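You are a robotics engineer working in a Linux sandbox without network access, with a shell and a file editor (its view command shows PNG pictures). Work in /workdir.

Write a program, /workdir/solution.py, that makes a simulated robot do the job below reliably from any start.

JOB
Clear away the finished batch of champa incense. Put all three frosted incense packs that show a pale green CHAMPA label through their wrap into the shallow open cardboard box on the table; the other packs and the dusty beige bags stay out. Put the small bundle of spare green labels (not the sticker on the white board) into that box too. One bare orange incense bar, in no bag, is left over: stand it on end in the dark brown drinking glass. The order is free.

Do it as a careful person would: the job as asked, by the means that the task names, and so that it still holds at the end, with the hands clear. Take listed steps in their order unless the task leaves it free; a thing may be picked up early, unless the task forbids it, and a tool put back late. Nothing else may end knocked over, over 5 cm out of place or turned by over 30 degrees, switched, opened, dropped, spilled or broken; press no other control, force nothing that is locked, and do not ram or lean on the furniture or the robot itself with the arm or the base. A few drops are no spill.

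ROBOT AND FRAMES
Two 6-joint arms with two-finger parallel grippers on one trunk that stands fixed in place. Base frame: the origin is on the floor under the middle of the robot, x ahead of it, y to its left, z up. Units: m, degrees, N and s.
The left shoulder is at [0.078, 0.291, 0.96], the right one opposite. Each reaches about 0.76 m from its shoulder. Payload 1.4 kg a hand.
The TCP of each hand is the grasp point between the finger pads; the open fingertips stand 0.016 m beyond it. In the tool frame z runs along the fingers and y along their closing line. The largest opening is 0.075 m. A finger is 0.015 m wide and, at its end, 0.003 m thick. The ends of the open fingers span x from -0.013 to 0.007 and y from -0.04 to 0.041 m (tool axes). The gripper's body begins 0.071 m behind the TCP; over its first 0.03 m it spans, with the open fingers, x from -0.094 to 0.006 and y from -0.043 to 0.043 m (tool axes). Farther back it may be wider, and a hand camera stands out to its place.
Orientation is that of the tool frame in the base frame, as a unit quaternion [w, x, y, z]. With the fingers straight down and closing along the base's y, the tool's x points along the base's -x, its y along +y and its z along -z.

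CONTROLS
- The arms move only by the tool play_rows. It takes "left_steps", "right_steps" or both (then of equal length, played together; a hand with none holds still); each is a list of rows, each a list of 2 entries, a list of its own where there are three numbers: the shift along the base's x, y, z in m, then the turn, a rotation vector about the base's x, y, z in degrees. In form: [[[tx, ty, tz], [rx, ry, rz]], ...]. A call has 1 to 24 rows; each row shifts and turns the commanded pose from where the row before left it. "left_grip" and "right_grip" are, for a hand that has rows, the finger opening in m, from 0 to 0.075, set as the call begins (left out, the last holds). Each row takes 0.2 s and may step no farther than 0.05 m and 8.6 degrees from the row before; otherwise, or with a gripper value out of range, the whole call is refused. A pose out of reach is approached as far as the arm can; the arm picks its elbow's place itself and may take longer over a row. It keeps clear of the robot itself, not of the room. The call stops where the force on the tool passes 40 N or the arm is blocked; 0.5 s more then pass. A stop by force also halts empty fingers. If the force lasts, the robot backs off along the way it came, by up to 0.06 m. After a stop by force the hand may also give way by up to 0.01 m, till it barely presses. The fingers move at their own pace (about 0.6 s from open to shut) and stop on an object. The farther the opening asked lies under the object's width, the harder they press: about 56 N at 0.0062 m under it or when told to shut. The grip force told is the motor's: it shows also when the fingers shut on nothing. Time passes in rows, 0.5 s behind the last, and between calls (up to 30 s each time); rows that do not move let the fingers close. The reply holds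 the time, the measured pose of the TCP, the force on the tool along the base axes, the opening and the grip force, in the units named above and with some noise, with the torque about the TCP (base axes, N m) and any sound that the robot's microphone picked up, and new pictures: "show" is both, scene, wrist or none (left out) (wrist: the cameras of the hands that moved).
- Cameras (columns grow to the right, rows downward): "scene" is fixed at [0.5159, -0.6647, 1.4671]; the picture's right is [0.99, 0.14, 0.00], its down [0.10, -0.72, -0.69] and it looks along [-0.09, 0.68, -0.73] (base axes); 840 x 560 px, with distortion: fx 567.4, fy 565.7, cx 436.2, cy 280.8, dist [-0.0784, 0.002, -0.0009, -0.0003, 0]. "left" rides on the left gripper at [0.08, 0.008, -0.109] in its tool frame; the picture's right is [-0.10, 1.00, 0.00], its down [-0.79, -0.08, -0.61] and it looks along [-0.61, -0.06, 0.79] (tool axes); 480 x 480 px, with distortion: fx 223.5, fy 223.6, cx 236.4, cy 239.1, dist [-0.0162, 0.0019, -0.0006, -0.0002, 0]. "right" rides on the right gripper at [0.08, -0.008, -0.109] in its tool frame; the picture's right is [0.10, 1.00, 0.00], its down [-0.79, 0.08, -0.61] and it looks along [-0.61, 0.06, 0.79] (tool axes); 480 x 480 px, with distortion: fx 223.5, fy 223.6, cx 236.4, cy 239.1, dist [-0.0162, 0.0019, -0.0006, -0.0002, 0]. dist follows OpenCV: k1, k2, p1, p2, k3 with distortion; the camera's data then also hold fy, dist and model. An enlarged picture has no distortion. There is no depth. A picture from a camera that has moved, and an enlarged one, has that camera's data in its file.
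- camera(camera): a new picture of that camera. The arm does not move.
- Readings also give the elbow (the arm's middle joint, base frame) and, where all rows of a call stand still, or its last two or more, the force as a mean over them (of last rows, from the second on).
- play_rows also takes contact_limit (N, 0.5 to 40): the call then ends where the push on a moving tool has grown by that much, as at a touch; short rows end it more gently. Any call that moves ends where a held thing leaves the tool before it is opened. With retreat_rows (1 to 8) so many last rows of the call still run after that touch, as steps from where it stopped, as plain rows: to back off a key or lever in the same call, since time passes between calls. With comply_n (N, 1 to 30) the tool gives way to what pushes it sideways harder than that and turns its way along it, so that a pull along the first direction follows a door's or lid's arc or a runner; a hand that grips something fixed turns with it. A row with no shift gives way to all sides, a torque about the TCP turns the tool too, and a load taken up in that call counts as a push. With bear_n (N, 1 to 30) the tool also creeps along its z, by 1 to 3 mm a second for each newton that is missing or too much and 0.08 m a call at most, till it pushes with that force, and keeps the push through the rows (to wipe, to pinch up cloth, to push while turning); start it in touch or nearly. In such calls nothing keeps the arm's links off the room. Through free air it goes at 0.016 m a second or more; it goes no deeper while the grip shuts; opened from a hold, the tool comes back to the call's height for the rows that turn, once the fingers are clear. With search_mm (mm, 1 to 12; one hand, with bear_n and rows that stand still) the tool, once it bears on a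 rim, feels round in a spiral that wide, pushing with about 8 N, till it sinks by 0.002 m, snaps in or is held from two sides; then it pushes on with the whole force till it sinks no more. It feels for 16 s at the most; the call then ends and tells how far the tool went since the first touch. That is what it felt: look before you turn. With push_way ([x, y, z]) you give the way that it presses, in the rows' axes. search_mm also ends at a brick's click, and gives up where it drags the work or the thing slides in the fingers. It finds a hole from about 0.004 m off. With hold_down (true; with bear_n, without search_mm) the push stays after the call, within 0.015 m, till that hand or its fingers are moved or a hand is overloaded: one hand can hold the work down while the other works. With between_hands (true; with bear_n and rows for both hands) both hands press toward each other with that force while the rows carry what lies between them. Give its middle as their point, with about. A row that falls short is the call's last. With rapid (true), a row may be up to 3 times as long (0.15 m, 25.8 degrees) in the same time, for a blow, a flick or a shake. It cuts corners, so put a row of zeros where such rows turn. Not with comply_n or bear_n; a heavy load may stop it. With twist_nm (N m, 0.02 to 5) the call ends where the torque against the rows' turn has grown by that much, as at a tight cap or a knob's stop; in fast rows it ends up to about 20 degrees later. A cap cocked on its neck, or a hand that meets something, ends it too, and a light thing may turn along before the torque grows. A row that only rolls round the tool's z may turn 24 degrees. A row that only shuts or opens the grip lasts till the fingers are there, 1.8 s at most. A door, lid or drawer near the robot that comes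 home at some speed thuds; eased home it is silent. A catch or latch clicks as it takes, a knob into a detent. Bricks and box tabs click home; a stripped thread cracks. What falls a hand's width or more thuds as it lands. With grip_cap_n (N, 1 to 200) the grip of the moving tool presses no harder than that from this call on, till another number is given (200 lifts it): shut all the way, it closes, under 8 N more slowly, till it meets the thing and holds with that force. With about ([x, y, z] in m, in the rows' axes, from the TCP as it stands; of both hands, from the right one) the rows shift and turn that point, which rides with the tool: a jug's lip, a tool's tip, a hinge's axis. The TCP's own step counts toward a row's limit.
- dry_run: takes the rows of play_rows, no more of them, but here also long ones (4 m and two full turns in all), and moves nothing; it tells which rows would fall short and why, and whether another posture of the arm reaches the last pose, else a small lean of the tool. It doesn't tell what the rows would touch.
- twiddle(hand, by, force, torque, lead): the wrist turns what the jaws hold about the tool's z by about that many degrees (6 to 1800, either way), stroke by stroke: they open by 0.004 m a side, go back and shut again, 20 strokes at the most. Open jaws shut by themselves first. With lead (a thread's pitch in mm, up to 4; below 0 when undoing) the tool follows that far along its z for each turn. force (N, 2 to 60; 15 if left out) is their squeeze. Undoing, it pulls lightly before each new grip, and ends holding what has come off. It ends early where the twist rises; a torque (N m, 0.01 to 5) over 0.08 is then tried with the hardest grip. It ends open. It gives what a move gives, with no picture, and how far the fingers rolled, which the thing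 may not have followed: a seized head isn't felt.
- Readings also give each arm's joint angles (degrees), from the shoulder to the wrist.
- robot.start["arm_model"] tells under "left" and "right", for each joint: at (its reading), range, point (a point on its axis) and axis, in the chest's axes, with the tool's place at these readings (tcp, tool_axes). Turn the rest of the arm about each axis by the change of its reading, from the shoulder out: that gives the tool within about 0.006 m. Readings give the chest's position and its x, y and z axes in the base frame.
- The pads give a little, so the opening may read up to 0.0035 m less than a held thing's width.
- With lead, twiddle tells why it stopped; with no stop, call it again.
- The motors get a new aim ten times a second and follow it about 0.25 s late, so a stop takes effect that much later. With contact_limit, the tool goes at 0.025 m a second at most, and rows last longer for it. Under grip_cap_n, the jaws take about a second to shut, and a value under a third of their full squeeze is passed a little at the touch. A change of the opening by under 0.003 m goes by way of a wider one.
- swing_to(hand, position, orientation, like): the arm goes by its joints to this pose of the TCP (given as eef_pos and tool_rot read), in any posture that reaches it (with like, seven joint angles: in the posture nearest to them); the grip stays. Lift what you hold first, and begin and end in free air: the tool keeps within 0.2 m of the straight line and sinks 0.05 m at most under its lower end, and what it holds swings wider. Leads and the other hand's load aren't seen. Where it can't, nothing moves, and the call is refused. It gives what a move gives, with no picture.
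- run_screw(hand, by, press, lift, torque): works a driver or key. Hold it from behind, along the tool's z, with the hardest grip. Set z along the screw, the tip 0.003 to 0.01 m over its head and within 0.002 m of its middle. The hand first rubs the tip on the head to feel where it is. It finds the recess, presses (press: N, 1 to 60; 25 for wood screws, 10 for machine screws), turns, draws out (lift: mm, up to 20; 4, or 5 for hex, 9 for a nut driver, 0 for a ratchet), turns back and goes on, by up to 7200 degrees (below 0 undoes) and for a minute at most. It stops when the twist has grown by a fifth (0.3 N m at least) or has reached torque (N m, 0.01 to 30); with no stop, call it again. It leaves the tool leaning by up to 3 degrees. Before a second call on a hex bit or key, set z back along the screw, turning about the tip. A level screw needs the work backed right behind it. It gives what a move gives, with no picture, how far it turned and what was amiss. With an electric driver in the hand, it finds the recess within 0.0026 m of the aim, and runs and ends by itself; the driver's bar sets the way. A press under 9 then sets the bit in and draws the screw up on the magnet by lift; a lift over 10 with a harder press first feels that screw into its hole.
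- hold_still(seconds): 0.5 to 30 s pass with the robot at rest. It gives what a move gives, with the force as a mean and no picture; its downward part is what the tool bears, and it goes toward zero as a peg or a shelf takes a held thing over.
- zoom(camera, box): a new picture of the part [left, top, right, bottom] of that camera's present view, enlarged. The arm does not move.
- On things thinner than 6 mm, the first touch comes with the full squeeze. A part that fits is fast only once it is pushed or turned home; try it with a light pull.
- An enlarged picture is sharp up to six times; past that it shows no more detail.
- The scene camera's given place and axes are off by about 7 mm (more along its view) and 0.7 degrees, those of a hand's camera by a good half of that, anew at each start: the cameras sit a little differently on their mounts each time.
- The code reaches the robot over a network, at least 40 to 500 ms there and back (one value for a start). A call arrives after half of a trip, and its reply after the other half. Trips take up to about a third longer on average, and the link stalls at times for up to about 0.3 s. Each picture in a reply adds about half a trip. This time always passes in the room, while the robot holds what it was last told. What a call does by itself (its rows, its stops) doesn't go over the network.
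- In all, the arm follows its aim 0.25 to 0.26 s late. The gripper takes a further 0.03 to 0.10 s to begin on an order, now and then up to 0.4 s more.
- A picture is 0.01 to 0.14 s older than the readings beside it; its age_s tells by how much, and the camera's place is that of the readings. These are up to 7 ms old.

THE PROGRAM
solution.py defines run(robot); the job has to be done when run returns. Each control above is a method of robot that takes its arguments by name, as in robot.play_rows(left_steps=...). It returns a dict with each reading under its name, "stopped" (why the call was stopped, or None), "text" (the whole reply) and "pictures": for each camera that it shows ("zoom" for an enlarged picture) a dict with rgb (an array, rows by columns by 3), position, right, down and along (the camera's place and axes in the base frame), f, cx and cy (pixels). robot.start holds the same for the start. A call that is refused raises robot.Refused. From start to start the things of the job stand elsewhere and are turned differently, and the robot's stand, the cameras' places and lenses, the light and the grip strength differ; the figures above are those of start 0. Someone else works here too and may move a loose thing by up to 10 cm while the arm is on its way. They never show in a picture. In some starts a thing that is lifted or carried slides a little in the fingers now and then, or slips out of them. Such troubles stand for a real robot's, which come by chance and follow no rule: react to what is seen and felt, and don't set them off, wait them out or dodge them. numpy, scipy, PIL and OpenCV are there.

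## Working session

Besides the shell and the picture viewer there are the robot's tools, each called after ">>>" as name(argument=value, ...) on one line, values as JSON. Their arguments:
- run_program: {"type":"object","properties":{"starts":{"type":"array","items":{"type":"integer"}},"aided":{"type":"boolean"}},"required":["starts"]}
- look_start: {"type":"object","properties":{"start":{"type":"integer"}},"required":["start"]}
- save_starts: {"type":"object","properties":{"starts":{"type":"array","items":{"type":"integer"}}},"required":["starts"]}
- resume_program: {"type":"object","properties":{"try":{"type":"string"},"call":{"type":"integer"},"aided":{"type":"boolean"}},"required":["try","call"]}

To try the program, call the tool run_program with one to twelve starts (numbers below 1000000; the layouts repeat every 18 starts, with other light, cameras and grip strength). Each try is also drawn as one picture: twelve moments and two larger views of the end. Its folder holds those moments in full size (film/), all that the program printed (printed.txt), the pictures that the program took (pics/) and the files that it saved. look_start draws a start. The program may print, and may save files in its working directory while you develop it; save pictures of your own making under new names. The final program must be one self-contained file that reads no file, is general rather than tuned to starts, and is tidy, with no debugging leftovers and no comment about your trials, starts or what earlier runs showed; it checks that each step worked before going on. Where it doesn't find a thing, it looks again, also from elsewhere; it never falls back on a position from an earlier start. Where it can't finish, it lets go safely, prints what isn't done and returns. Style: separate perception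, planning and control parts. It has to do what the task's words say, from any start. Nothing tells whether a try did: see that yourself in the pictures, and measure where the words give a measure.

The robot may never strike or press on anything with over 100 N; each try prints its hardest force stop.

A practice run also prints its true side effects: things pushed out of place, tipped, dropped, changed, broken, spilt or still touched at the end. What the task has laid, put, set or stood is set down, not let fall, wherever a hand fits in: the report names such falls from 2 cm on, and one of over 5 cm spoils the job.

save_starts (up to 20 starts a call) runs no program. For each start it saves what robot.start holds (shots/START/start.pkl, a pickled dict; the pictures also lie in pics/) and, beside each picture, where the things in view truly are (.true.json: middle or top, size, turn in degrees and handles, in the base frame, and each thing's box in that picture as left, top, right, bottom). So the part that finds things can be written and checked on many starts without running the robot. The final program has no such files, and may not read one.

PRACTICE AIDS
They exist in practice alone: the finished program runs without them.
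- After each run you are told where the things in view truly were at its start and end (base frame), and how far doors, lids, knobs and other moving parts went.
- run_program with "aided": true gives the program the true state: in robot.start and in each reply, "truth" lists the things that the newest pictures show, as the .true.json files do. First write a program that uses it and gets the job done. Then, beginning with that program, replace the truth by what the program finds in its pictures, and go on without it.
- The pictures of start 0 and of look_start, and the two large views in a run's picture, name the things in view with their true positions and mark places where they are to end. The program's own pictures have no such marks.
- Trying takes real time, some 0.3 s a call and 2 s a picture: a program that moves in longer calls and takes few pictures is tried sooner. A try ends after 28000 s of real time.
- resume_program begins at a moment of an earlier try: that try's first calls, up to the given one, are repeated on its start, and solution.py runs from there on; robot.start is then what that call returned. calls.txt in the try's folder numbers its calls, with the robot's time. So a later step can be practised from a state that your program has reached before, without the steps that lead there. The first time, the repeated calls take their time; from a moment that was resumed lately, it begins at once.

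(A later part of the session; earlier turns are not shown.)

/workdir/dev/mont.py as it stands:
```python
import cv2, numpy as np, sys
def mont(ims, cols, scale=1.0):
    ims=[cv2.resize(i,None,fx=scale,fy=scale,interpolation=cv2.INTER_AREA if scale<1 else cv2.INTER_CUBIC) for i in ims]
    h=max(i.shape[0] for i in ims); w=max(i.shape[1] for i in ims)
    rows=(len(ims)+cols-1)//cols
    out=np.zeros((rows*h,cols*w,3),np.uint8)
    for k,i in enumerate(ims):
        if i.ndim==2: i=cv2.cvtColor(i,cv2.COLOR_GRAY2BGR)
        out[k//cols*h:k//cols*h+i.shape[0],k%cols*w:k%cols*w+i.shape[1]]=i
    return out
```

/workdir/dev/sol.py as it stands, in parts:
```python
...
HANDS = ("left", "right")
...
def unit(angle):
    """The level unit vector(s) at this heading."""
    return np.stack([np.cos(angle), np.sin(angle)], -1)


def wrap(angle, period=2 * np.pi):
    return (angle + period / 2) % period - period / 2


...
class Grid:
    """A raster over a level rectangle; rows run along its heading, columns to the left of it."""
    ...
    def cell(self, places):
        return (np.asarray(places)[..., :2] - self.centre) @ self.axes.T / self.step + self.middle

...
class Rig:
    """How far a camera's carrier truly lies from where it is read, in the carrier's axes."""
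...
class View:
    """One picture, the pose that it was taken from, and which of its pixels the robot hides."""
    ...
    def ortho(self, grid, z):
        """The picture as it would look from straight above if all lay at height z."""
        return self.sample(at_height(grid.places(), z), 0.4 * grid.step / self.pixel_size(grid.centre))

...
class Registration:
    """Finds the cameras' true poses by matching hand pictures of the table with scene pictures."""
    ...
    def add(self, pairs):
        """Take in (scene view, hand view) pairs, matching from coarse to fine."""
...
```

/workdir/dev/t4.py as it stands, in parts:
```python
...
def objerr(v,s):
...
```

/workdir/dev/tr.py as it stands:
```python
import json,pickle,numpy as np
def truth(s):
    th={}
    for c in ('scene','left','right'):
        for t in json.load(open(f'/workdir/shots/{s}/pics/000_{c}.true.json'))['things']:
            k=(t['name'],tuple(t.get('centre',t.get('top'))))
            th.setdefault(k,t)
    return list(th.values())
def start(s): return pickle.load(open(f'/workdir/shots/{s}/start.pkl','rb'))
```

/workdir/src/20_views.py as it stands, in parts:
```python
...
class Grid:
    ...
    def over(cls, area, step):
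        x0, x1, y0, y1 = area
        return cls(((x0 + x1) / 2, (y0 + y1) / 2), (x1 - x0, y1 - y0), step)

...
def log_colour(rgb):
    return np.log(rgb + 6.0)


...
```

>>> run_program(starts=[27,28,29,30,31,32,33,34,35], aided=true)

```text
start 27: the program ran to its end; ended at 8 s after 7 calls; force stops 0; side effects: none; picture: runs/007_start27/film.png
truly, at the start (base frame, m): incense bar middle [0.42, 0.02, 0.755], turned -90.0 degrees; tumbler top [0.607, -0.058, 0.754], turned -11.0 degrees; incense pack middle [0.335, 0.074, 0.757], turned -85.0 degrees; order box top [0.457, -0.269, 0.754], turned -89.0 degrees; incense pack middle [0.436, 0.151, 0.758], turned -97.0 degrees; bundle of champa labels middle [0.589, 0.148, 0.755], turned 16.0 degrees; incense pack middle [0.422, 0.192, 0.757], turned -97.0 degrees; tape strip middle [0.25, 0.035, 0.75], turned -90.0 degrees; tape strip middle [0.25, -0.021, 0.75], turned -84.0 degrees; label slip middle [0.479, 0.065, 0.751]; incense pack middle [0.415, 0.263, 0.757], turned -107.0 degrees; open order box middle [0.457, -0.269, 0.785], turned -89.0 degrees; incense pack middle [0.419, 0.302, 0.763], turned -106.0 degrees; incense pack middle [0.415, 0.342, 0.761], turned -106.0 degrees; dark brown glass tumbler middle [0.607, -0.058, 0.813], turned -11.0 degrees
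truly, at the end (base frame, m): incense bar middle [0.42, 0.02, 0.755], turned -90.0 degrees; incense pack middle [0.335, 0.074, 0.757], turned -85.0 degrees; order box top [0.457, -0.269, 0.754], turned -89.0 degrees; incense pack middle [0.436, 0.151, 0.758], turned -97.0 degrees; bundle of champa labels middle [0.589, 0.148, 0.755], turned 16.0 degrees; incense pack middle [0.422, 0.192, 0.757], turned -97.0 degrees; packing tape roll middle [0.387, -0.471, 0.774], turned -90.0 degrees; new cellophane bag middle [0.399, 0.427, 0.755]; sealed bundle of cellophane bags middle [0.404, 0.421, 0.752]; crumpled empty bag middle [0.398, 0.552, 0.762]; incense pack middle [0.415, 0.342, 0.761], turned -106.0 degrees; incense pack middle [0.419, 0.302, 0.763], turned -106.0 degrees; crumpled empty bag middle [0.459, 0.482, 0.757]; incense pack middle [0.415, 0.263, 0.757], turned -107.0 degrees; open order box middle [0.457, -0.269, 0.785], turned -89.0 degrees; new cellophane bag middle [0.438, -0.675, 0.75]
2 vm

start 28: the program ran to its end; ended at 7 s after 7 calls; force stops 0; side effects: none; picture: runs/007_start28/film.png
truly, at the start (base frame, m): incense bar middle [0.298, 0.075, 0.755], turned -63.0 degrees; tumbler top [0.561, -0.059, 0.754], turned -168.0 degrees; incense pack middle [0.378, 0.165, 0.757], turned -96.0 degrees; order box top [0.33, -0.123, 0.754], turned -79.0 degrees; incense pack middle [0.386, 0.201, 0.758], turned -97.0 degrees; bundle of champa labels middle [0.602, 0.2, 0.755], turned 70.0 degrees; incense pack middle [0.372, 0.242, 0.757], turned -97.0 degrees; open order box middle [0.33, -0.123, 0.785], turned -79.0 degrees; tape strip middle [0.2, 0.029, 0.75], turned -84.0 degrees; tape strip middle [0.2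, 0.085, 0.75], turned -90.0 degrees; incense pack middle [0.365, 0.313, 0.757], turned -107.0 degrees; label slip middle [0.429, 0.115, 0.751]; incense pack middle [0.369, 0.352, 0.763], turned -106.0 degrees; incense pack middle [0.365, 0.392, 0.761], turned -106.0 degrees; dark brown glass tumbler middle [0.561, -0.059, 0.813], turned -168.0 degrees; small steel bowl middle [0.56, 0.288, 0.77], turned -90.0 degrees
truly, at the end (base frame, m): incense bar middle [0.298, 0.075, 0.755], turned -63.0 degrees; tumbler top [0.561, -0.059, 0.754], turned -168.0 degrees; incense pack middle [0.378, 0.165, 0.757], turned -96.0 degrees; order box top [0.33, -0.123, 0.754], turned -79.0 degrees; incense pack middle [0.386, 0.201, 0.758], turned -97.0 degrees; bundle of champa labels middle [0.602, 0.2, 0.755], turned 70.0 degrees; incense pack middle [0.372, 0.242, 0.757], turned -97.0 degrees; packing tape roll middle [0.337, -0.421, 0.774], turned -90.0 degrees; new cellophane bag middle [0.349, 0.477, 0.755]; sealed bundle of cellophane bags middle [0.354, 0.471, 0.752]; incense pack middle [0.365, 0.392, 0.761], turned -106.0 degrees; incense pack middle [0.369, 0.352, 0.763], turned -106.0 degrees; incense pack middle [0.365, 0.313, 0.757], turned -107.0 degrees; crumpled empty bag middle [0.348, 0.602, 0.762]; crumpled empty bag middle [0.409, 0.532, 0.757]; new cellophane bag middle [0.388, -0.625, 0.75]
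2 vm

start 29: the program ran to its end; ended at 5 s after 7 calls; force stops 0; side effects: none; picture: runs/007_start29/film.png
truly, at the start (base frame, m): incense bar middle [0.381, 0.067, 0.755], turned -127.0 degrees; tumbler top [0.618, -0.021, 0.754], turned -12.0 degrees; incense pack middle [0.428, 0.165, 0.757], turned -96.0 degrees; order box top [0.356, -0.165, 0.754], turned -100.0 degrees; incense pack middle [0.436, 0.202, 0.758], turned -97.0 degrees; bundle of champa labels middle [0.657, 0.192, 0.755], turned 178.0 degrees; incense pack middle [0.422, 0.242, 0.757], turned -97.0 degrees; open order box middle [0.356, -0.165, 0.785], turned -100.0 degrees; tape strip middle [0.25, 0.085, 0.75], turned -90.0 degrees; tape strip middle [0.25, 0.029, 0.75], turned -84.0 degrees; incense pack middle [0.415, 0.313, 0.757], turned -107.0 degrees; label slip middle [0.479, 0.115, 0.751]; incense pack middle [0.419, 0.352, 0.763], turned -106.0 degrees; incense pack middle [0.415, 0.392, 0.761], turned -106.0 degrees; sealed bundle of cellophane bags middle [0.404, 0.471, 0.752]; new cellophane bag middle [0.399, 0.477, 0.755]
truly, at the end (base frame, m): incense bar middle [0.381, 0.067, 0.755], turned -127.0 degrees; tumbler top [0.618, -0.021, 0.754], turned -12.0 degrees; incense pack middle [0.428, 0.165, 0.757], turned -96.0 degrees; order box top [0.356, -0.165, 0.754], turned -100.0 degrees; incense pack middle [0.436, 0.202, 0.758], turned -97.0 degrees; bundle of champa labels middle [0.657, 0.192, 0.755], turned 178.0 degrees; incense pack middle [0.422, 0.242, 0.757], turned -97.0 degrees; packing tape roll middle [0.387, -0.421, 0.774], turned -90.0 degrees; new cellophane bag middle [0.399, 0.477, 0.755]; sealed bundle of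 cellophane bags middle [0.404, 0.471, 0.752]; incense pack middle [0.415, 0.392, 0.761], turned -106.0 degrees; incense pack middle [0.419, 0.352, 0.763], turned -106.0 degrees; incense pack middle [0.415, 0.313, 0.757], turned -107.0 degrees; crumpled empty bag middle [0.398, 0.603, 0.762]; crumpled empty bag middle [0.459, 0.532, 0.757]; new cellophane bag middle [0.438, -0.625, 0.75]
2 vm

start 30: the program ran to its end; ended at 6 s after 7 calls; force stops 0; side effects: none; picture: runs/007_start30/film.png
truly, at the start (base frame, m): incense bar middle [0.396, 0.025, 0.755], turned -115.0 degrees; tumbler top [0.673, -0.054, 0.754], turned -27.0 degrees; incense pack middle [0.478, 0.115, 0.757], turned -96.0 degrees; order box top [0.443, -0.171, 0.754], turned -88.0 degrees; incense pack middle [0.486, 0.151, 0.758], turned -97.0 degrees; bundle of champa labels middle [0.616, 0.063, 0.755], turned 44.0 degrees; incense pack middle [0.472, 0.192, 0.757], turned -97.0 degrees; tape strip middle [0.3, -0.021, 0.75], turned -84.0 degrees; open order box middle [0.443, -0.171, 0.785], turned -88.0 degrees; incense pack middle [0.465, 0.263, 0.757], turned -107.0 degrees; label slip middle [0.529, 0.065, 0.751]; incense pack middle [0.469, 0.302, 0.763], turned -106.0 degrees; incense pack middle [0.465, 0.342, 0.761], turned -106.0 degrees
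truly, at the end (base frame, m): incense bar middle [0.396, 0.025, 0.755], turned -115.0 degrees; incense pack middle [0.478, 0.115, 0.757], turned -96.0 degrees; order box top [0.443, -0.171, 0.754], turned -88.0 degrees; incense pack middle [0.486, 0.151, 0.758], turned -97.0 degrees; bundle of champa labels middle [0.616, 0.063, 0.755], turned 44.0 degrees; incense pack middle [0.472, 0.192, 0.757], turned -97.0 degrees; packing tape roll middle [0.437, -0.471, 0.774], turned -90.0 degrees; new cellophane bag middle [0.449, 0.427, 0.755]; sealed bundle of cellophane bags middle [0.454, 0.421, 0.752]; incense pack middle [0.465, 0.342, 0.761], turned -106.0 degrees; incense pack middle [0.469, 0.302, 0.763], turned -106.0 degrees; crumpled empty bag middle [0.509, 0.482, 0.757]; incense pack middle [0.465, 0.263, 0.757], turned -107.0 degrees; open order box middle [0.443, -0.171, 0.785], turned -88.0 degrees
2 vm

start 31: the program ran to its end; ended at 9 s after 7 calls; force stops 0; side effects: none; picture: runs/007_start31/film.png
truly, at the start (base frame, m): incense bar middle [0.371, 0.032, 0.755], turned -90.0 degrees; tumbler top [0.597, -0.093, 0.754], turned 38.0 degrees; incense pack middle [0.428, 0.115, 0.757], turned -96.0 degrees; order box top [0.413, -0.128, 0.754], turned 4.0 degrees; incense pack middle [0.436, 0.151, 0.758], turned -97.0 degrees; bundle of champa labels middle [0.555, 0.046, 0.755], turned -72.0 degrees; incense pack middle [0.422, 0.192, 0.757], turned -97.0 degrees; open order box middle [0.413, -0.128, 0.785], turned 4.0 degrees; tape strip middle [0.25, -0.021, 0.75], turned -84.0 degrees; tape strip middle [0.25, 0.035, 0.75], turned -90.0 degrees; incense pack middle [0.415, 0.263, 0.757], turned -107.0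 degrees; incense pack middle [0.419, 0.302, 0.763], turned -106.0 degrees; incense pack middle [0.415, 0.342, 0.761], turned -106.0 degrees; label slip middle [0.479, 0.065, 0.751]; dark brown glass tumbler middle [0.597, -0.093, 0.813], turned 38.0 degrees; sealed bundle of cellophane bags middle [0.404, 0.421, 0.752]
truly, at the end (base frame, m): incense bar middle [0.371, 0.032, 0.755], turned -90.0 degrees; tumbler top [0.597, -0.093, 0.754], turned 38.0 degrees; incense pack middle [0.428, 0.115, 0.757], turned -96.0 degrees; order box top [0.413, -0.128, 0.754], turned 4.0 degrees; incense pack middle [0.436, 0.151, 0.758], turned -97.0 degrees; bundle of champa labels middle [0.555, 0.046, 0.755], turned -72.0 degrees; incense pack middle [0.422, 0.192, 0.757], turned -97.0 degrees; packing tape roll middle [0.387, -0.471, 0.774], turned -90.0 degrees; new cellophane bag middle [0.399, 0.427, 0.755]; sealed bundle of cellophane bags middle [0.404, 0.421, 0.752]; incense pack middle [0.415, 0.342, 0.761], turned -106.0 degrees; incense pack middle [0.419, 0.302, 0.763], turned -106.0 degrees; crumpled empty bag middle [0.459, 0.482, 0.757]; incense pack middle [0.415, 0.263, 0.757], turned -107.0 degrees; new cellophane bag middle [0.438, -0.675, 0.75]; mobile phone middle [0.525, -0.565, 0.754], turned -82.0 degrees
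2 vm

start 32: the program ran to its end; ended at 8 s after 7 calls; force stops 0; side effects: none; picture: runs/007_start32/film.png
truly, at the start (base frame, m): incense bar middle [0.368, 0.106, 0.755], turned -91.0 degrees; incense pack middle [0.428, 0.165, 0.757], turned -96.0 degrees; order box top [0.44, -0.144, 0.754], turned 180.0 degrees; incense pack middle [0.436, 0.201, 0.758], turned -97.0 degrees; bundle of champa labels middle [0.52, 0.038, 0.755], turned -98.0 degrees; incense pack middle [0.422, 0.242, 0.757], turned -97.0 degrees; tape strip middle [0.25, 0.085, 0.75], turned -90.0 degrees; tape strip middle [0.25, 0.029, 0.75], turned -84.0 degrees; open order box middle [0.44, -0.144, 0.785], turned 180.0 degrees; incense pack middle [0.415, 0.313, 0.757], turned -107.0 degrees; label slip middle [0.479, 0.115, 0.75]; incense pack middle [0.419, 0.352, 0.763], turned -106.0 degrees; incense pack middle [0.415, 0.392, 0.761], turned -106.0 degrees; sealed bundle of cellophane bags middle [0.404, 0.471, 0.752]; dark brown glass tumbler middle [0.615, -0.016, 0.813], turned -80.0 degrees; new cellophane bag middle [0.399, 0.477, 0.755]
truly, at the end (base frame, m): incense bar middle [0.368, 0.106, 0.755], turned -91.0 degrees; incense pack middle [0.428, 0.165, 0.757], turned -96.0 degrees; order box top [0.44, -0.144, 0.754], turned 180.0 degrees; incense pack middle [0.436, 0.201, 0.758], turned -97.0 degrees; bundle of champa labels middle [0.52, 0.038, 0.755], turned -98.0 degrees; incense pack middle [0.422, 0.242, 0.757], turned -97.0 degrees; packing tape roll middle [0.387, -0.421, 0.774], turned -90.0 degrees; new cellophane bag middle [0.399, 0.477, 0.755]; sealed bundle of cellophane bags middle [0.404, 0.471, 0.752]; incense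 pack middle [0.415, 0.392, 0.761], turned -106.0 degrees; incense pack middle [0.419, 0.352, 0.763], turned -106.0 degrees; crumpled empty bag middle [0.398, 0.602, 0.762]; incense pack middle [0.415, 0.313, 0.757], turned -107.0 degrees; crumpled empty bag middle [0.459, 0.532, 0.757]; new cellophane bag middle [0.438, -0.625, 0.75]; mobile phone middle [0.525, -0.515, 0.754], turned -82.0 degrees
2 vm

start 33: the program ran to its end; ended at 5 s after 7 calls; force stops 0; side effects: none; picture: runs/007_start33/film.png
truly, at the start (base frame, m): incense bar middle [0.495, 0.011, 0.755], turned 82.0 degrees; tumbler top [0.677, -0.083, 0.754], turned -152.0 degrees; incense pack middle [0.478, 0.115, 0.757], turned -96.0 degrees; order box top [0.406, -0.238, 0.754], turned -11.0 degrees; incense pack middle [0.486, 0.152, 0.758], turned -97.0 degrees; bundle of champa labels middle [0.659, 0.144, 0.755], turned 24.0 degrees; incense pack middle [0.472, 0.192, 0.757], turned -97.0 degrees; open order box middle [0.406, -0.238, 0.785], turned -11.0 degrees; incense pack middle [0.465, 0.263, 0.757], turned -107.0 degrees; incense pack middle [0.469, 0.302, 0.763], turned -106.0 degrees; label slip middle [0.529, 0.065, 0.751]; incense pack middle [0.465, 0.342, 0.761], turned -106.0 degrees; sealed bundle of cellophane bags middle [0.454, 0.421, 0.752]; new cellophane bag middle [0.449, 0.427, 0.755]
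truly, at the end (base frame, m): incense bar middle [0.495, 0.011, 0.755], turned 82.0 degrees; incense pack middle [0.478, 0.115, 0.757], turned -96.0 degrees; order box top [0.406, -0.238, 0.754], turned -11.0 degrees; incense pack middle [0.486, 0.152, 0.758], turned -97.0 degrees; bundle of champa labels middle [0.659, 0.144, 0.755], turned 24.0 degrees; incense pack middle [0.472, 0.192, 0.757], turned -97.0 degrees; packing tape roll middle [0.437, -0.471, 0.774], turned -90.0 degrees; new cellophane bag middle [0.449, 0.427, 0.755]; sealed bundle of cellophane bags middle [0.454, 0.421, 0.752]; crumpled empty bag middle [0.448, 0.553, 0.762]; open order box middle [0.406, -0.238, 0.785], turned -11.0 degrees; incense pack middle [0.465, 0.342, 0.761], turned -106.0 degrees; incense pack middle [0.469, 0.302, 0.763], turned -106.0 degrees; crumpled empty bag middle [0.509, 0.482, 0.757]; incense pack middle [0.465, 0.263, 0.757], turned -107.0 degrees
2 vm

start 34: the program ran to its end; ended at 6 s after 7 calls; force stops 0; side effects: none; picture: runs/007_start34/film.png
truly, at the start (base frame, m): incense bar middle [0.406, 0.079, 0.755], turned 94.0 degrees; incense pack middle [0.428, 0.165, 0.757], turned -96.0 degrees; order box top [0.445, -0.099, 0.754], turned 11.0 degrees; incense pack middle [0.436, 0.201, 0.758], turned -97.0 degrees; bundle of champa labels middle [0.582, 0.188, 0.755], turned -35.0 degrees; incense pack middle [0.422, 0.242, 0.757], turned -97.0 degrees; tape strip middle [0.25, 0.085, 0.75], turned -90.0 degrees; tape strip middle [0.25, 0.029, 0.75], turned -84.0 degrees; open order box middle [0.445, -0.099, 0.785], turned 11.0 degrees; label slip middle [0.479, 0.115, 0.751]; incense pack middle [0.415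, 0.313, 0.757], turned -107.0 degrees; incense pack middle [0.419, 0.352, 0.763], turned -106.0 degrees; incense pack middle [0.415, 0.392, 0.761], turned -106.0 degrees; small steel bowl middle [0.61, 0.288, 0.77], turned -90.0 degrees; packing tape roll middle [0.387, -0.421, 0.774], turned -90.0 degrees; sealed bundle of cellophane bags middle [0.404, 0.471, 0.752]
truly, at the end (base frame, m): incense bar middle [0.406, 0.079, 0.755], turned 94.0 degrees; tumbler top [0.638, -0.094, 0.754], turned 174.0 degrees; incense pack middle [0.428, 0.165, 0.757], turned -96.0 degrees; order box top [0.445, -0.099, 0.754], turned 11.0 degrees; incense pack middle [0.436, 0.201, 0.758], turned -97.0 degrees; bundle of champa labels middle [0.582, 0.188, 0.755], turned -35.0 degrees; incense pack middle [0.422, 0.242, 0.757], turned -97.0 degrees; packing tape roll middle [0.387, -0.421, 0.774], turned -90.0 degrees; new cellophane bag middle [0.399, 0.477, 0.755]; sealed bundle of cellophane bags middle [0.404, 0.471, 0.752]; incense pack middle [0.415, 0.392, 0.761], turned -106.0 degrees; incense pack middle [0.419, 0.352, 0.763], turned -106.0 degrees; crumpled empty bag middle [0.398, 0.602, 0.762]; incense pack middle [0.415, 0.313, 0.757], turned -107.0 degrees; crumpled empty bag middle [0.459, 0.532, 0.757]; new cellophane bag middle [0.438, -0.625, 0.75]
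2 vm

start 35: the program ran to its end; ended at 5 s after 7 calls; force stops 0; side effects: none; picture: runs/007_start35/film.png
truly, at the start (base frame, m): incense bar middle [0.375, 0.012, 0.755], turned -110.0 degrees; tumbler top [0.63, -0.128, 0.754], turned -55.0 degrees; incense pack middle [0.428, 0.115, 0.757], turned -96.0 degrees; order box top [0.395, -0.252, 0.754], turned -99.0 degrees; incense pack middle [0.436, 0.151, 0.758], turned -97.0 degrees; bundle of champa labels middle [0.566, 0.065, 0.755], turned 66.0 degrees; incense pack middle [0.422, 0.192, 0.757], turned -97.0 degrees; tape strip middle [0.25, 0.035, 0.75], turned -90.0 degrees; open order box middle [0.395, -0.252, 0.785], turned -99.0 degrees; tape strip middle [0.25, -0.021, 0.75], turned -84.0 degrees; label slip middle [0.479, 0.065, 0.751]; incense pack middle [0.415, 0.263, 0.757], turned -107.0 degrees; incense pack middle [0.419, 0.302, 0.763], turned -106.0 degrees; dark brown glass tumbler middle [0.63, -0.128, 0.813], turned -55.0 degrees; incense pack middle [0.415, 0.342, 0.761], turned -106.0 degrees; packing tape roll middle [0.387, -0.471, 0.774], turned -90.0 degrees
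truly, at the end (base frame, m): incense bar middle [0.375, 0.012, 0.755], turned -110.0 degrees; tumbler top [0.63, -0.128, 0.754], turned -55.0 degrees; incense pack middle [0.428, 0.115, 0.757], turned -96.0 degrees; order box top [0.395, -0.252, 0.754], turned -99.0 degrees; incense pack middle [0.436, 0.151, 0.758], turned -97.0 degrees; bundle of champa labels middle [0.566, 0.065, 0.755], turned 66.0 degrees; incense pack middle [0.422, 0.192, 0.757], turned -97.0 degrees; packing tape roll middle [0.387, -0.471, 0.774], turned -90.0 degrees; new cellophane bag middle [0.399, 0.427, 0.755]; sealed bundle of cellophane bags middle [0.404, 0.421, 0.752]; crumpled empty bag middle [0.398, 0.552, 0.762]; incense pack middle [0.415, 0.342, 0.761], turned -106.0 degrees; incense pack middle [0.419, 0.302, 0.763], turned -106.0 degrees; open order box middle [0.395, -0.252, 0.785], turned -99.0 degrees; crumpled empty bag middle [0.459, 0.482, 0.757]; incense pack middle [0.415, 0.263, 0.757], turned -107.0 degrees
2 vm
```

```bash
cd /workdir/dev; cat > data.py <<'E'
from sol import *
import pickle,glob,os,time
import tr
from mont import mont
np.set_printoptions(precision=1,suppress=True,linewidth=200)
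def fmt(e): return np.r_[np.degrees(e[:3]),e[3:]*1000]
GL={3:(0.686,-0.047),12:(0.673,-0.054),15:(0.677,-0.083)}
def layout(s):
    T=tr.truth(s%18); D={}
    def o(t): return (np.array(t['centre'][:2]),wrap(np.radians(t['yaw']+90),np.pi),t['size'])
    P=[]
    for t in T:
        n=t['name']
        if n=='incense pack':
            if all(np.linalg.norm(o(t)[0]-p[0])>0.01 for p in P): P.append(o(t))
        elif n=='incense bar': D['bar']=o(t)
        elif n.startswith('bundle'): D['bundle']=o(t)
        elif n=='open order box': D['box']=o(t)
        elif 'tumbler' in n: D['glass']=np.array(t.get('centre',t.get('top'))[:2])
    P.sort(key=lambda p:p[0][1]); D['packs']=P[:3]; D['others']=P[3:]
    if 'glass' not in D: D['glass']=np.array(GL[s%18])
    D['shift']=np.round((P[1][0]-[0.486,0.151])/0.05)*0.05
    D['bowl']=D['shift']+[0.66,0.238]; D['edge']=0.3+D['shift'][0]; D['slip']=D['shift']+[0.529,0.065]
    return D
def load(s):
    """calibrated views of a survey run"""
    L=pickle.load(open(glob.glob(f'/workdir/runs/00[67]_start{s}/log.pkl')[0],'rb')); st=L[0][1]
    rigs={n:Rig() for n in('scene',)+HANDS}; V={}
    V['start']=View(st['pictures']['scene'],'scene',rigs['scene'],st)
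    for h in HANDS: V[h+'0']=View(st['pictures'][h],h,rigs[h],st); V[h]=View(L[1][1]['pictures'][h],h,rigs[h],L[1][1])
    pk=L[2][1]; V['scene']=View(pk['pictures']['scene'],'scene',rigs['scene'],pk)
    for tag,r in L[3:]: V[tag]=View(r['pictures']['zoom'],'scene',rigs['scene'],pk)
    f=f'/workdir/pics/cal{s}.pkl'; names=['left0','right0','left','right']
    if not os.path.exists(f):
        reg=Registration(rigs); reg.add([(V['scene'],V[n]) for n in names])
        pickle.dump(({n:r.error for n,r in rigs.items()},{n:V[n].own_error for n in names}),open(f,'wb'))
    a,b=pickle.load(open(f,'rb'))
    for n in a: rigs[n].error=a[n]
    for n in b: V[n].own_error=b[n]
    return V
def bgr(v,g,z,gain=1.0):
    rgb,seen=v.ortho(g,z); im=np.clip(255*(rgb*gain/255)**0.75,0,255)[...,::-1].astype(np.uint8); im[~seen]=im[~seen]//2+np.array([60,0,60],np.uint8); return np.ascontiguousarray(im)
def poly(im,g,P,col=(0,0,255)):
    cv2.polylines(im,[np.round(g.cell(P)[:,::-1]*8).astype(np.int32)],True,col,1,cv2.LINE_AA,3)
def rectP(c,a,l,w): return np.array([c+i*unit(a)*l/2+j*unit(a+np.pi/2)*w/2 for i,j in((1,1),(1,-1),(-1,-1),(-1,1))])
E
cat > t5.py <<'E'
from data import *
from t4 import objerr
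ims=[];ims2=[]
for s in range(18,36):
    V=load(s); D=layout(s); print(s,V['scene'].read_origin*100,objerr(V['scene'],s%18))
    g=Grid(D['packs'][1][0]+[-0.03,0],(0.3,0.28),0.001)
    ims.append(bgr(V['packs'],g,0.763)); ims2.append(bgr(V['left'],g,0.763))
cv2.imwrite('../pics/a.png',mont(ims,6,1.1)); cv2.imwrite('../pics/b.png',mont(ims2,6,1.1))
E
python t5.py
```

```text
18 [ 65.4  45.4 149.2] [-1.1  1.4 -0.4  1.6]
19 [ 84.8   5.9 152.3] [-1.7 -4.1 -0.3 -2. ]
20 [ 96.9  27.4 134.5] [-0.6  1.6 -1.  -2.5]
21 [ 95.3 -27.7 148.2] [-2.1  1.  -1.8  3.1]
22 [ 86.3 -16.7 148.6] [ 0.3  2.8 -1.9  5. ]
23 [ 92.9 -21.7 152.2] [-2.8 -1.9 -6.4  2. ]
24 [ 48.8  48.  151.1] [-0.1 -2.6  4.2 -2.6]
25 [ 72.8  41.  145.7] [ 0.3  0.5  0.8 -2.6]
26 [ 91.   -5.2 156.6] [-1.3  6.8 -2.6  5.9]
27 [ 76.9  51.7 186.1] [-3.7 -0.4 -5.7 -0.9]
28 [ 97.  -27.8 183.2] [-2.8  2.3 -6.   2.8]
29 [107.7   1.5 133.5] [-1.9 -4.2 -2.8 -1.4]
30 [105.7  14.4 131.2] [-3.9 -3.3 -4.2 -1.8]
31 [ 60.5  42.4 148.8] [ 0.1 -1.4 -0.5 -2.4]
32 [101.2 -13.8 136.8] [ -2.1  -1.    2.3 -11.7]
33 [ 99.9 -31.9 147.5] [-7.8  3.8 -7.9  6.4]
34 [104.1  11.7 135.8] [ 1.  -2.5 -3.9 -2. ]
35 [ 96.  -37.6 139.9] [-4.9 -2.3 -7.3  0.9]
```

View /workdir/pics/a.png

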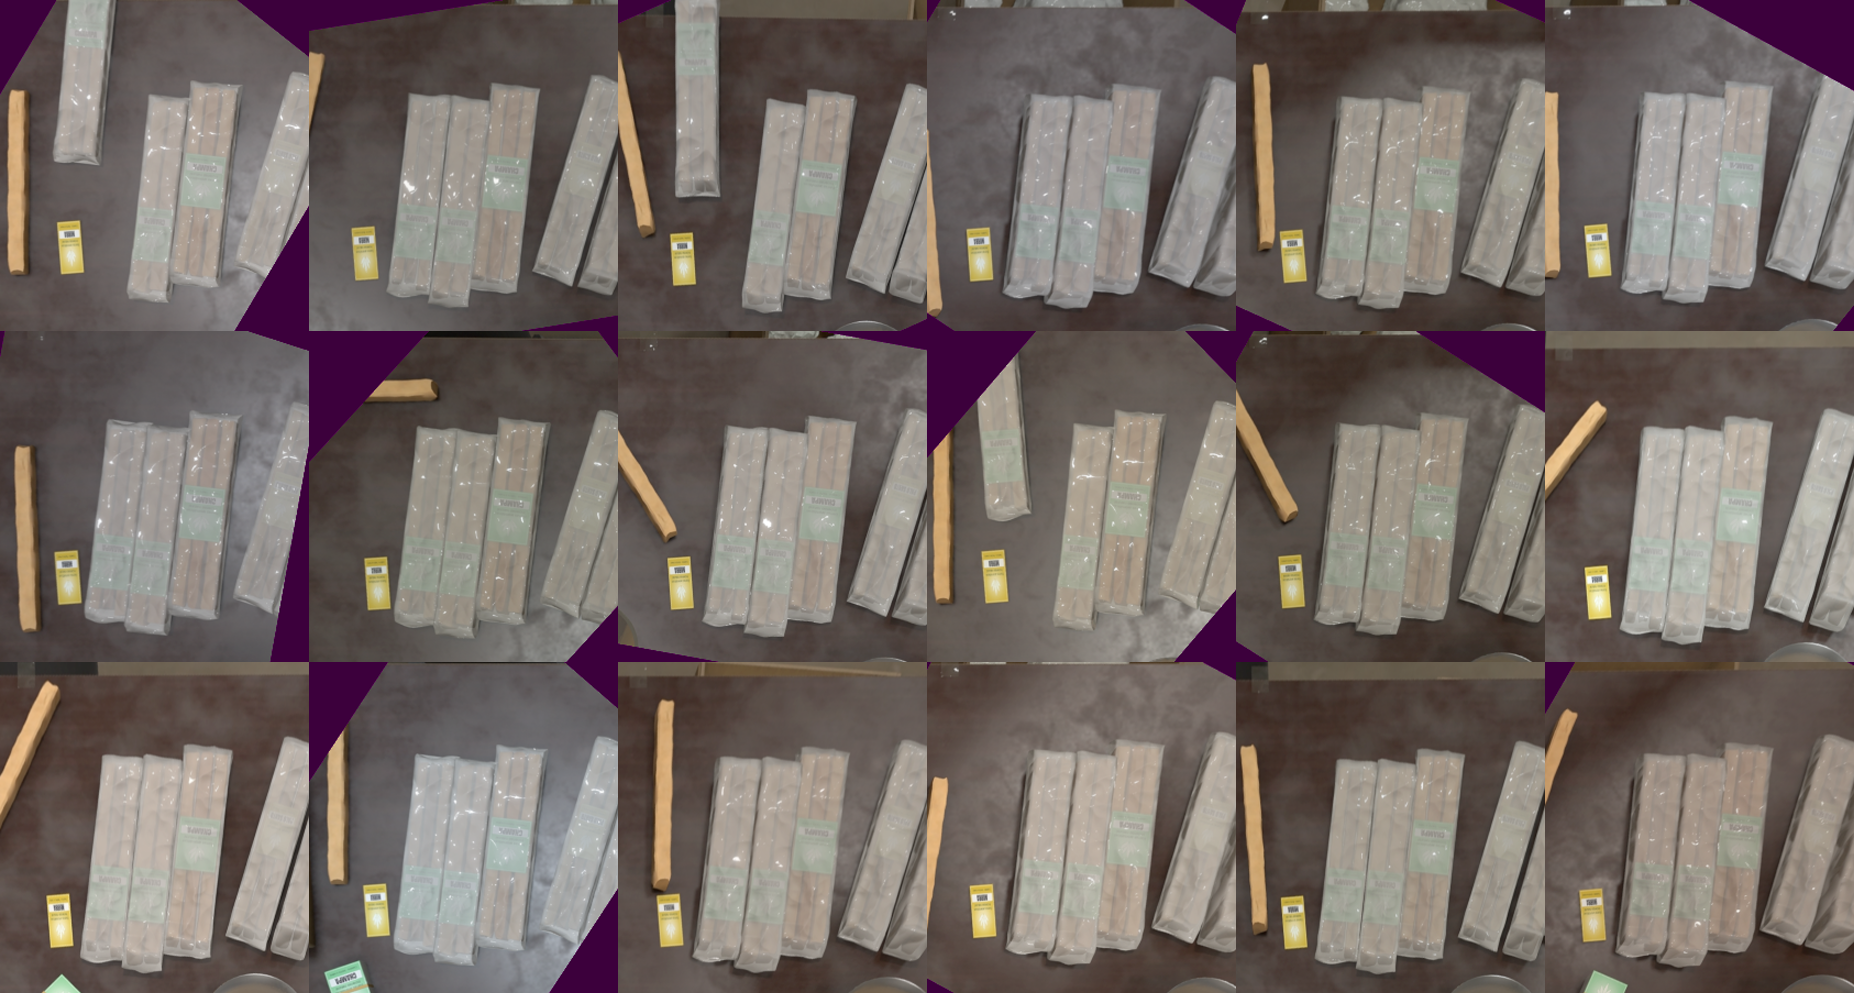

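View /workdir/pics/b.png

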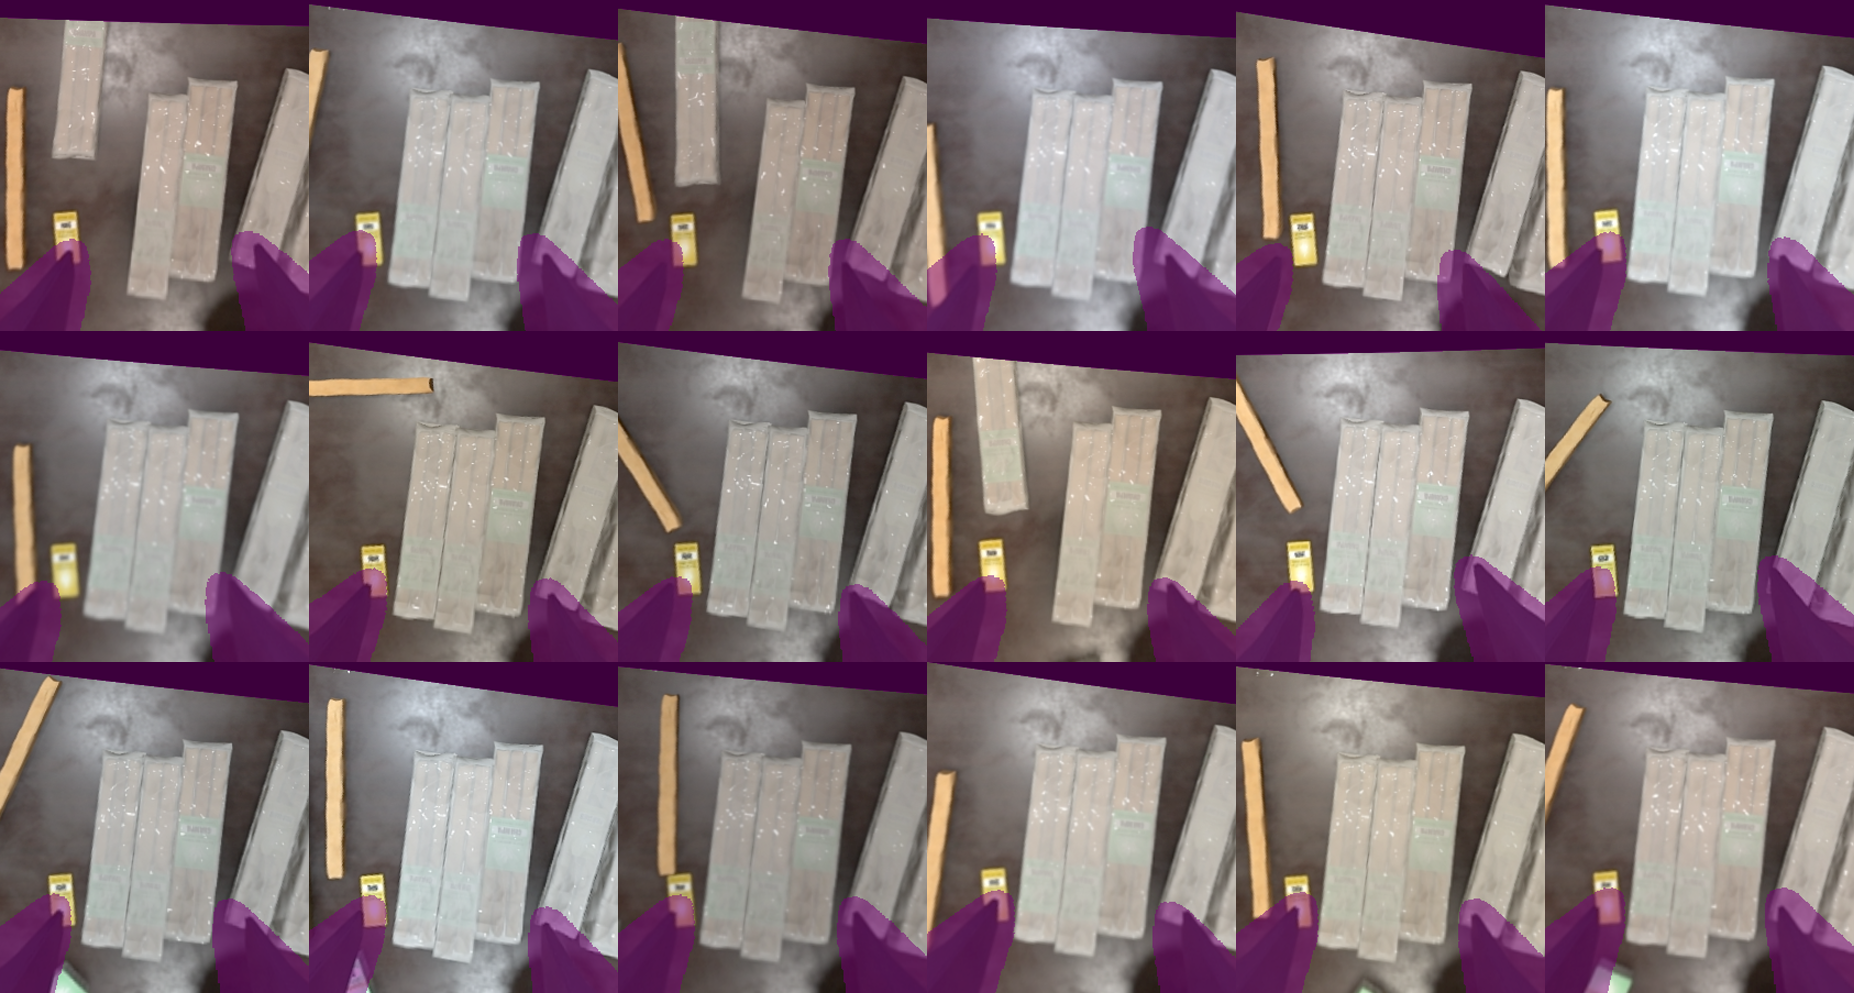

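```bash
cd /workdir/dev; cat > t5.py <<'E'
from data import *
ims=[]
g=Grid.over((0.14,0.95,-0.5,0.55),0.002)
for s in (18,19,24,29,31,35):
    V=load(s); rgb,seen=V['scene'].ortho(g,0.763); L=log_colour(rgb)
    a=cv2.GaussianBlur(L[...,1]-L[...,0],(0,0),1.5); b=cv2.GaussianBlur(L[...,0]-L[...,2],(0,0),1.5)
    ims+=[bgr(V['scene'],g,0.763),np.clip(160+a*1000,0,255).astype(np.uint8)*seen,np.clip(60+b*400,0,255).astype(np.uint8)*seen]
cv2.imwrite('../pics/a.png',mont(ims[:9],3,1.1));cv2.imwrite('../pics/b.png',mont(ims[9:],3,1.1))
E
python t5.py
```

```text
(no output)
```

View /workdir/pics/a.png

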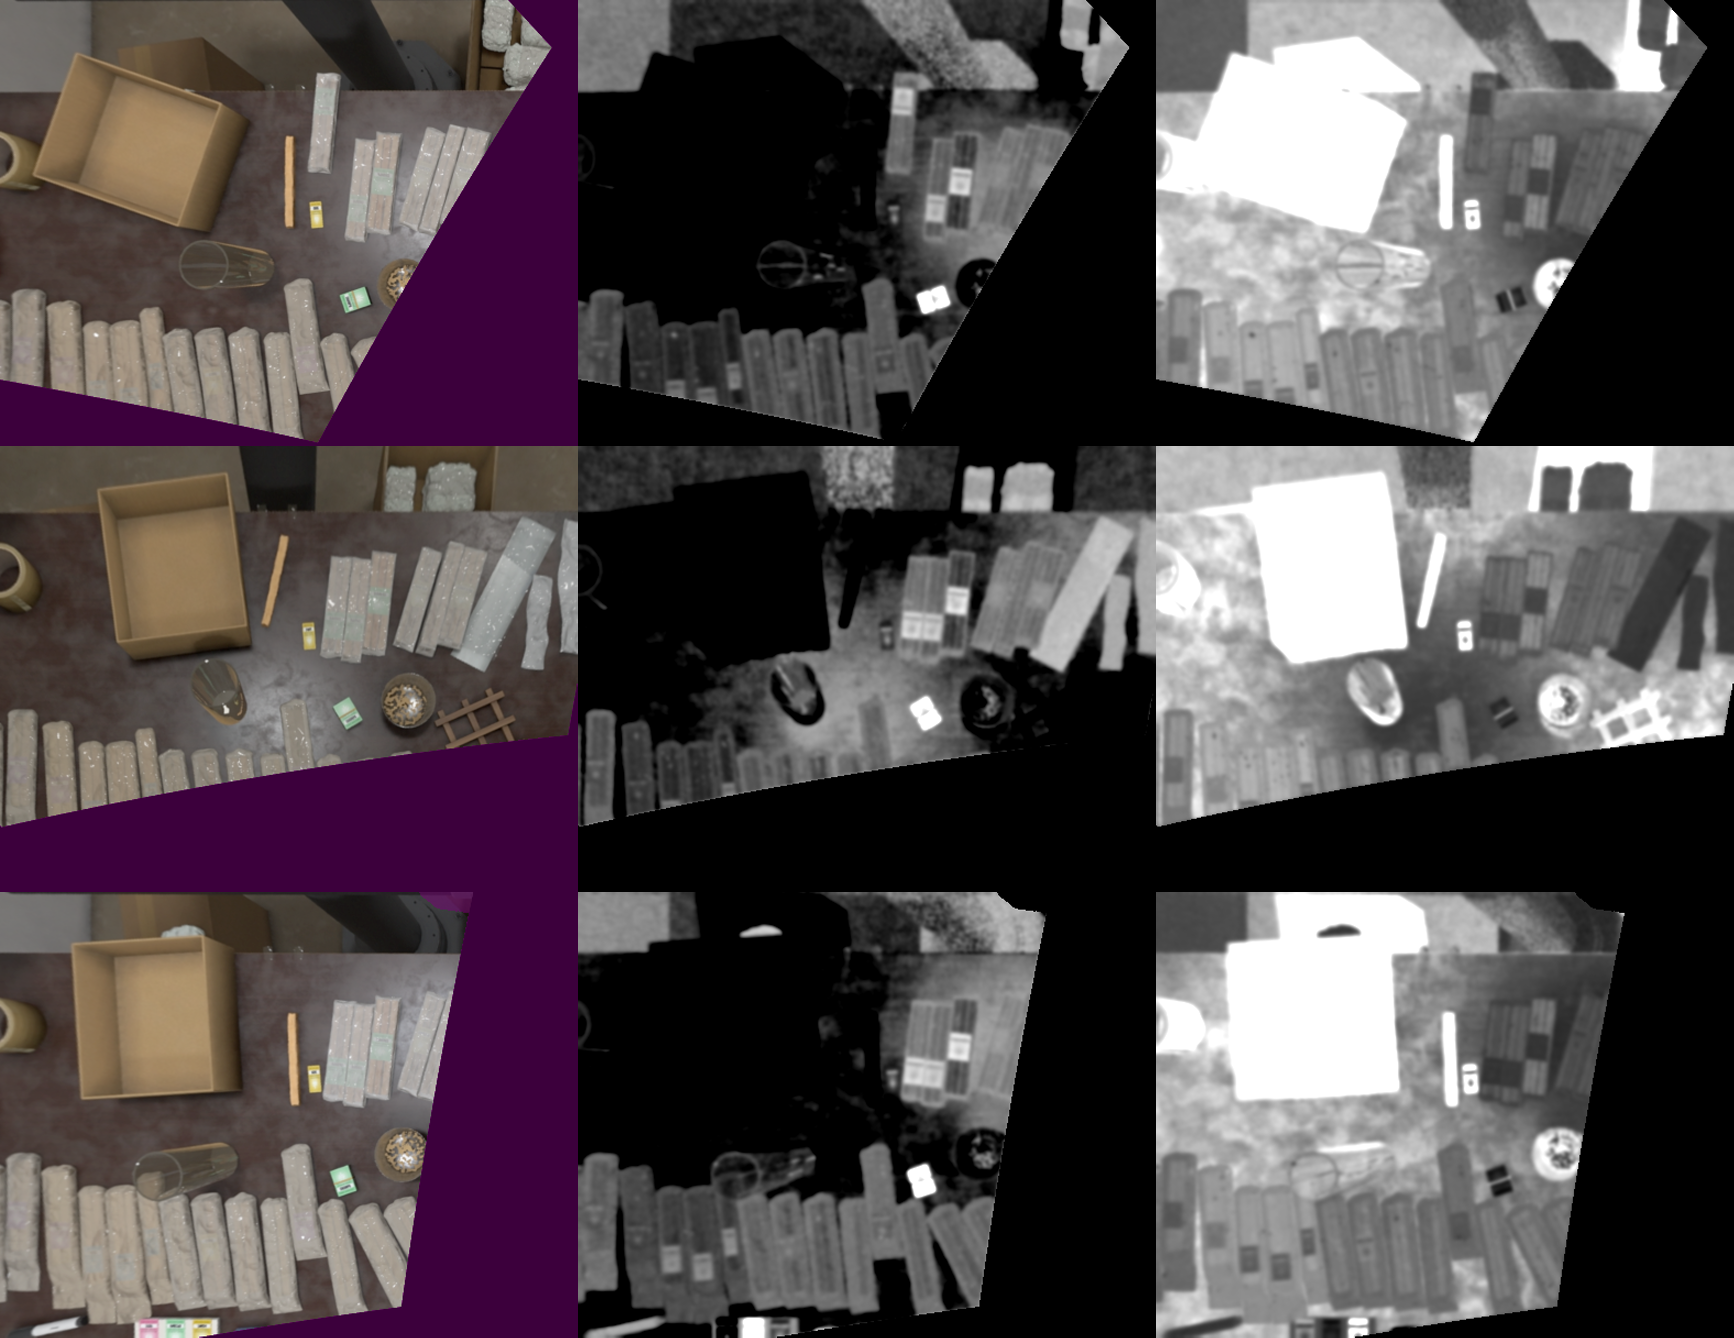

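```bash
cd /workdir/dev; cat > t5.py <<'E'
from data import *
ims=[];ims2=[]
for s in range(18,36):
    V=load(s); D=layout(s)
    g=Grid(D['glass'],(0.2,0.2),0.001); ims+=[bgr(V['scene'],g,0.875,1.3),bgr(V['glass'],g,0.875,1.3)]
    g=Grid(D['box'][0],(0.42,0.42),0.0014); im=bgr(V['scene'],g,0.82); poly(im,g,rectP(*D['box'][:2],0.28,0.24)); ims2.append(im)
cv2.imwrite('../pics/a.png',mont(ims,8,1.15));cv2.imwrite('../pics/b.png',mont(ims2,6,1.0))
E
python t5.py
```

```text
(no output)
```

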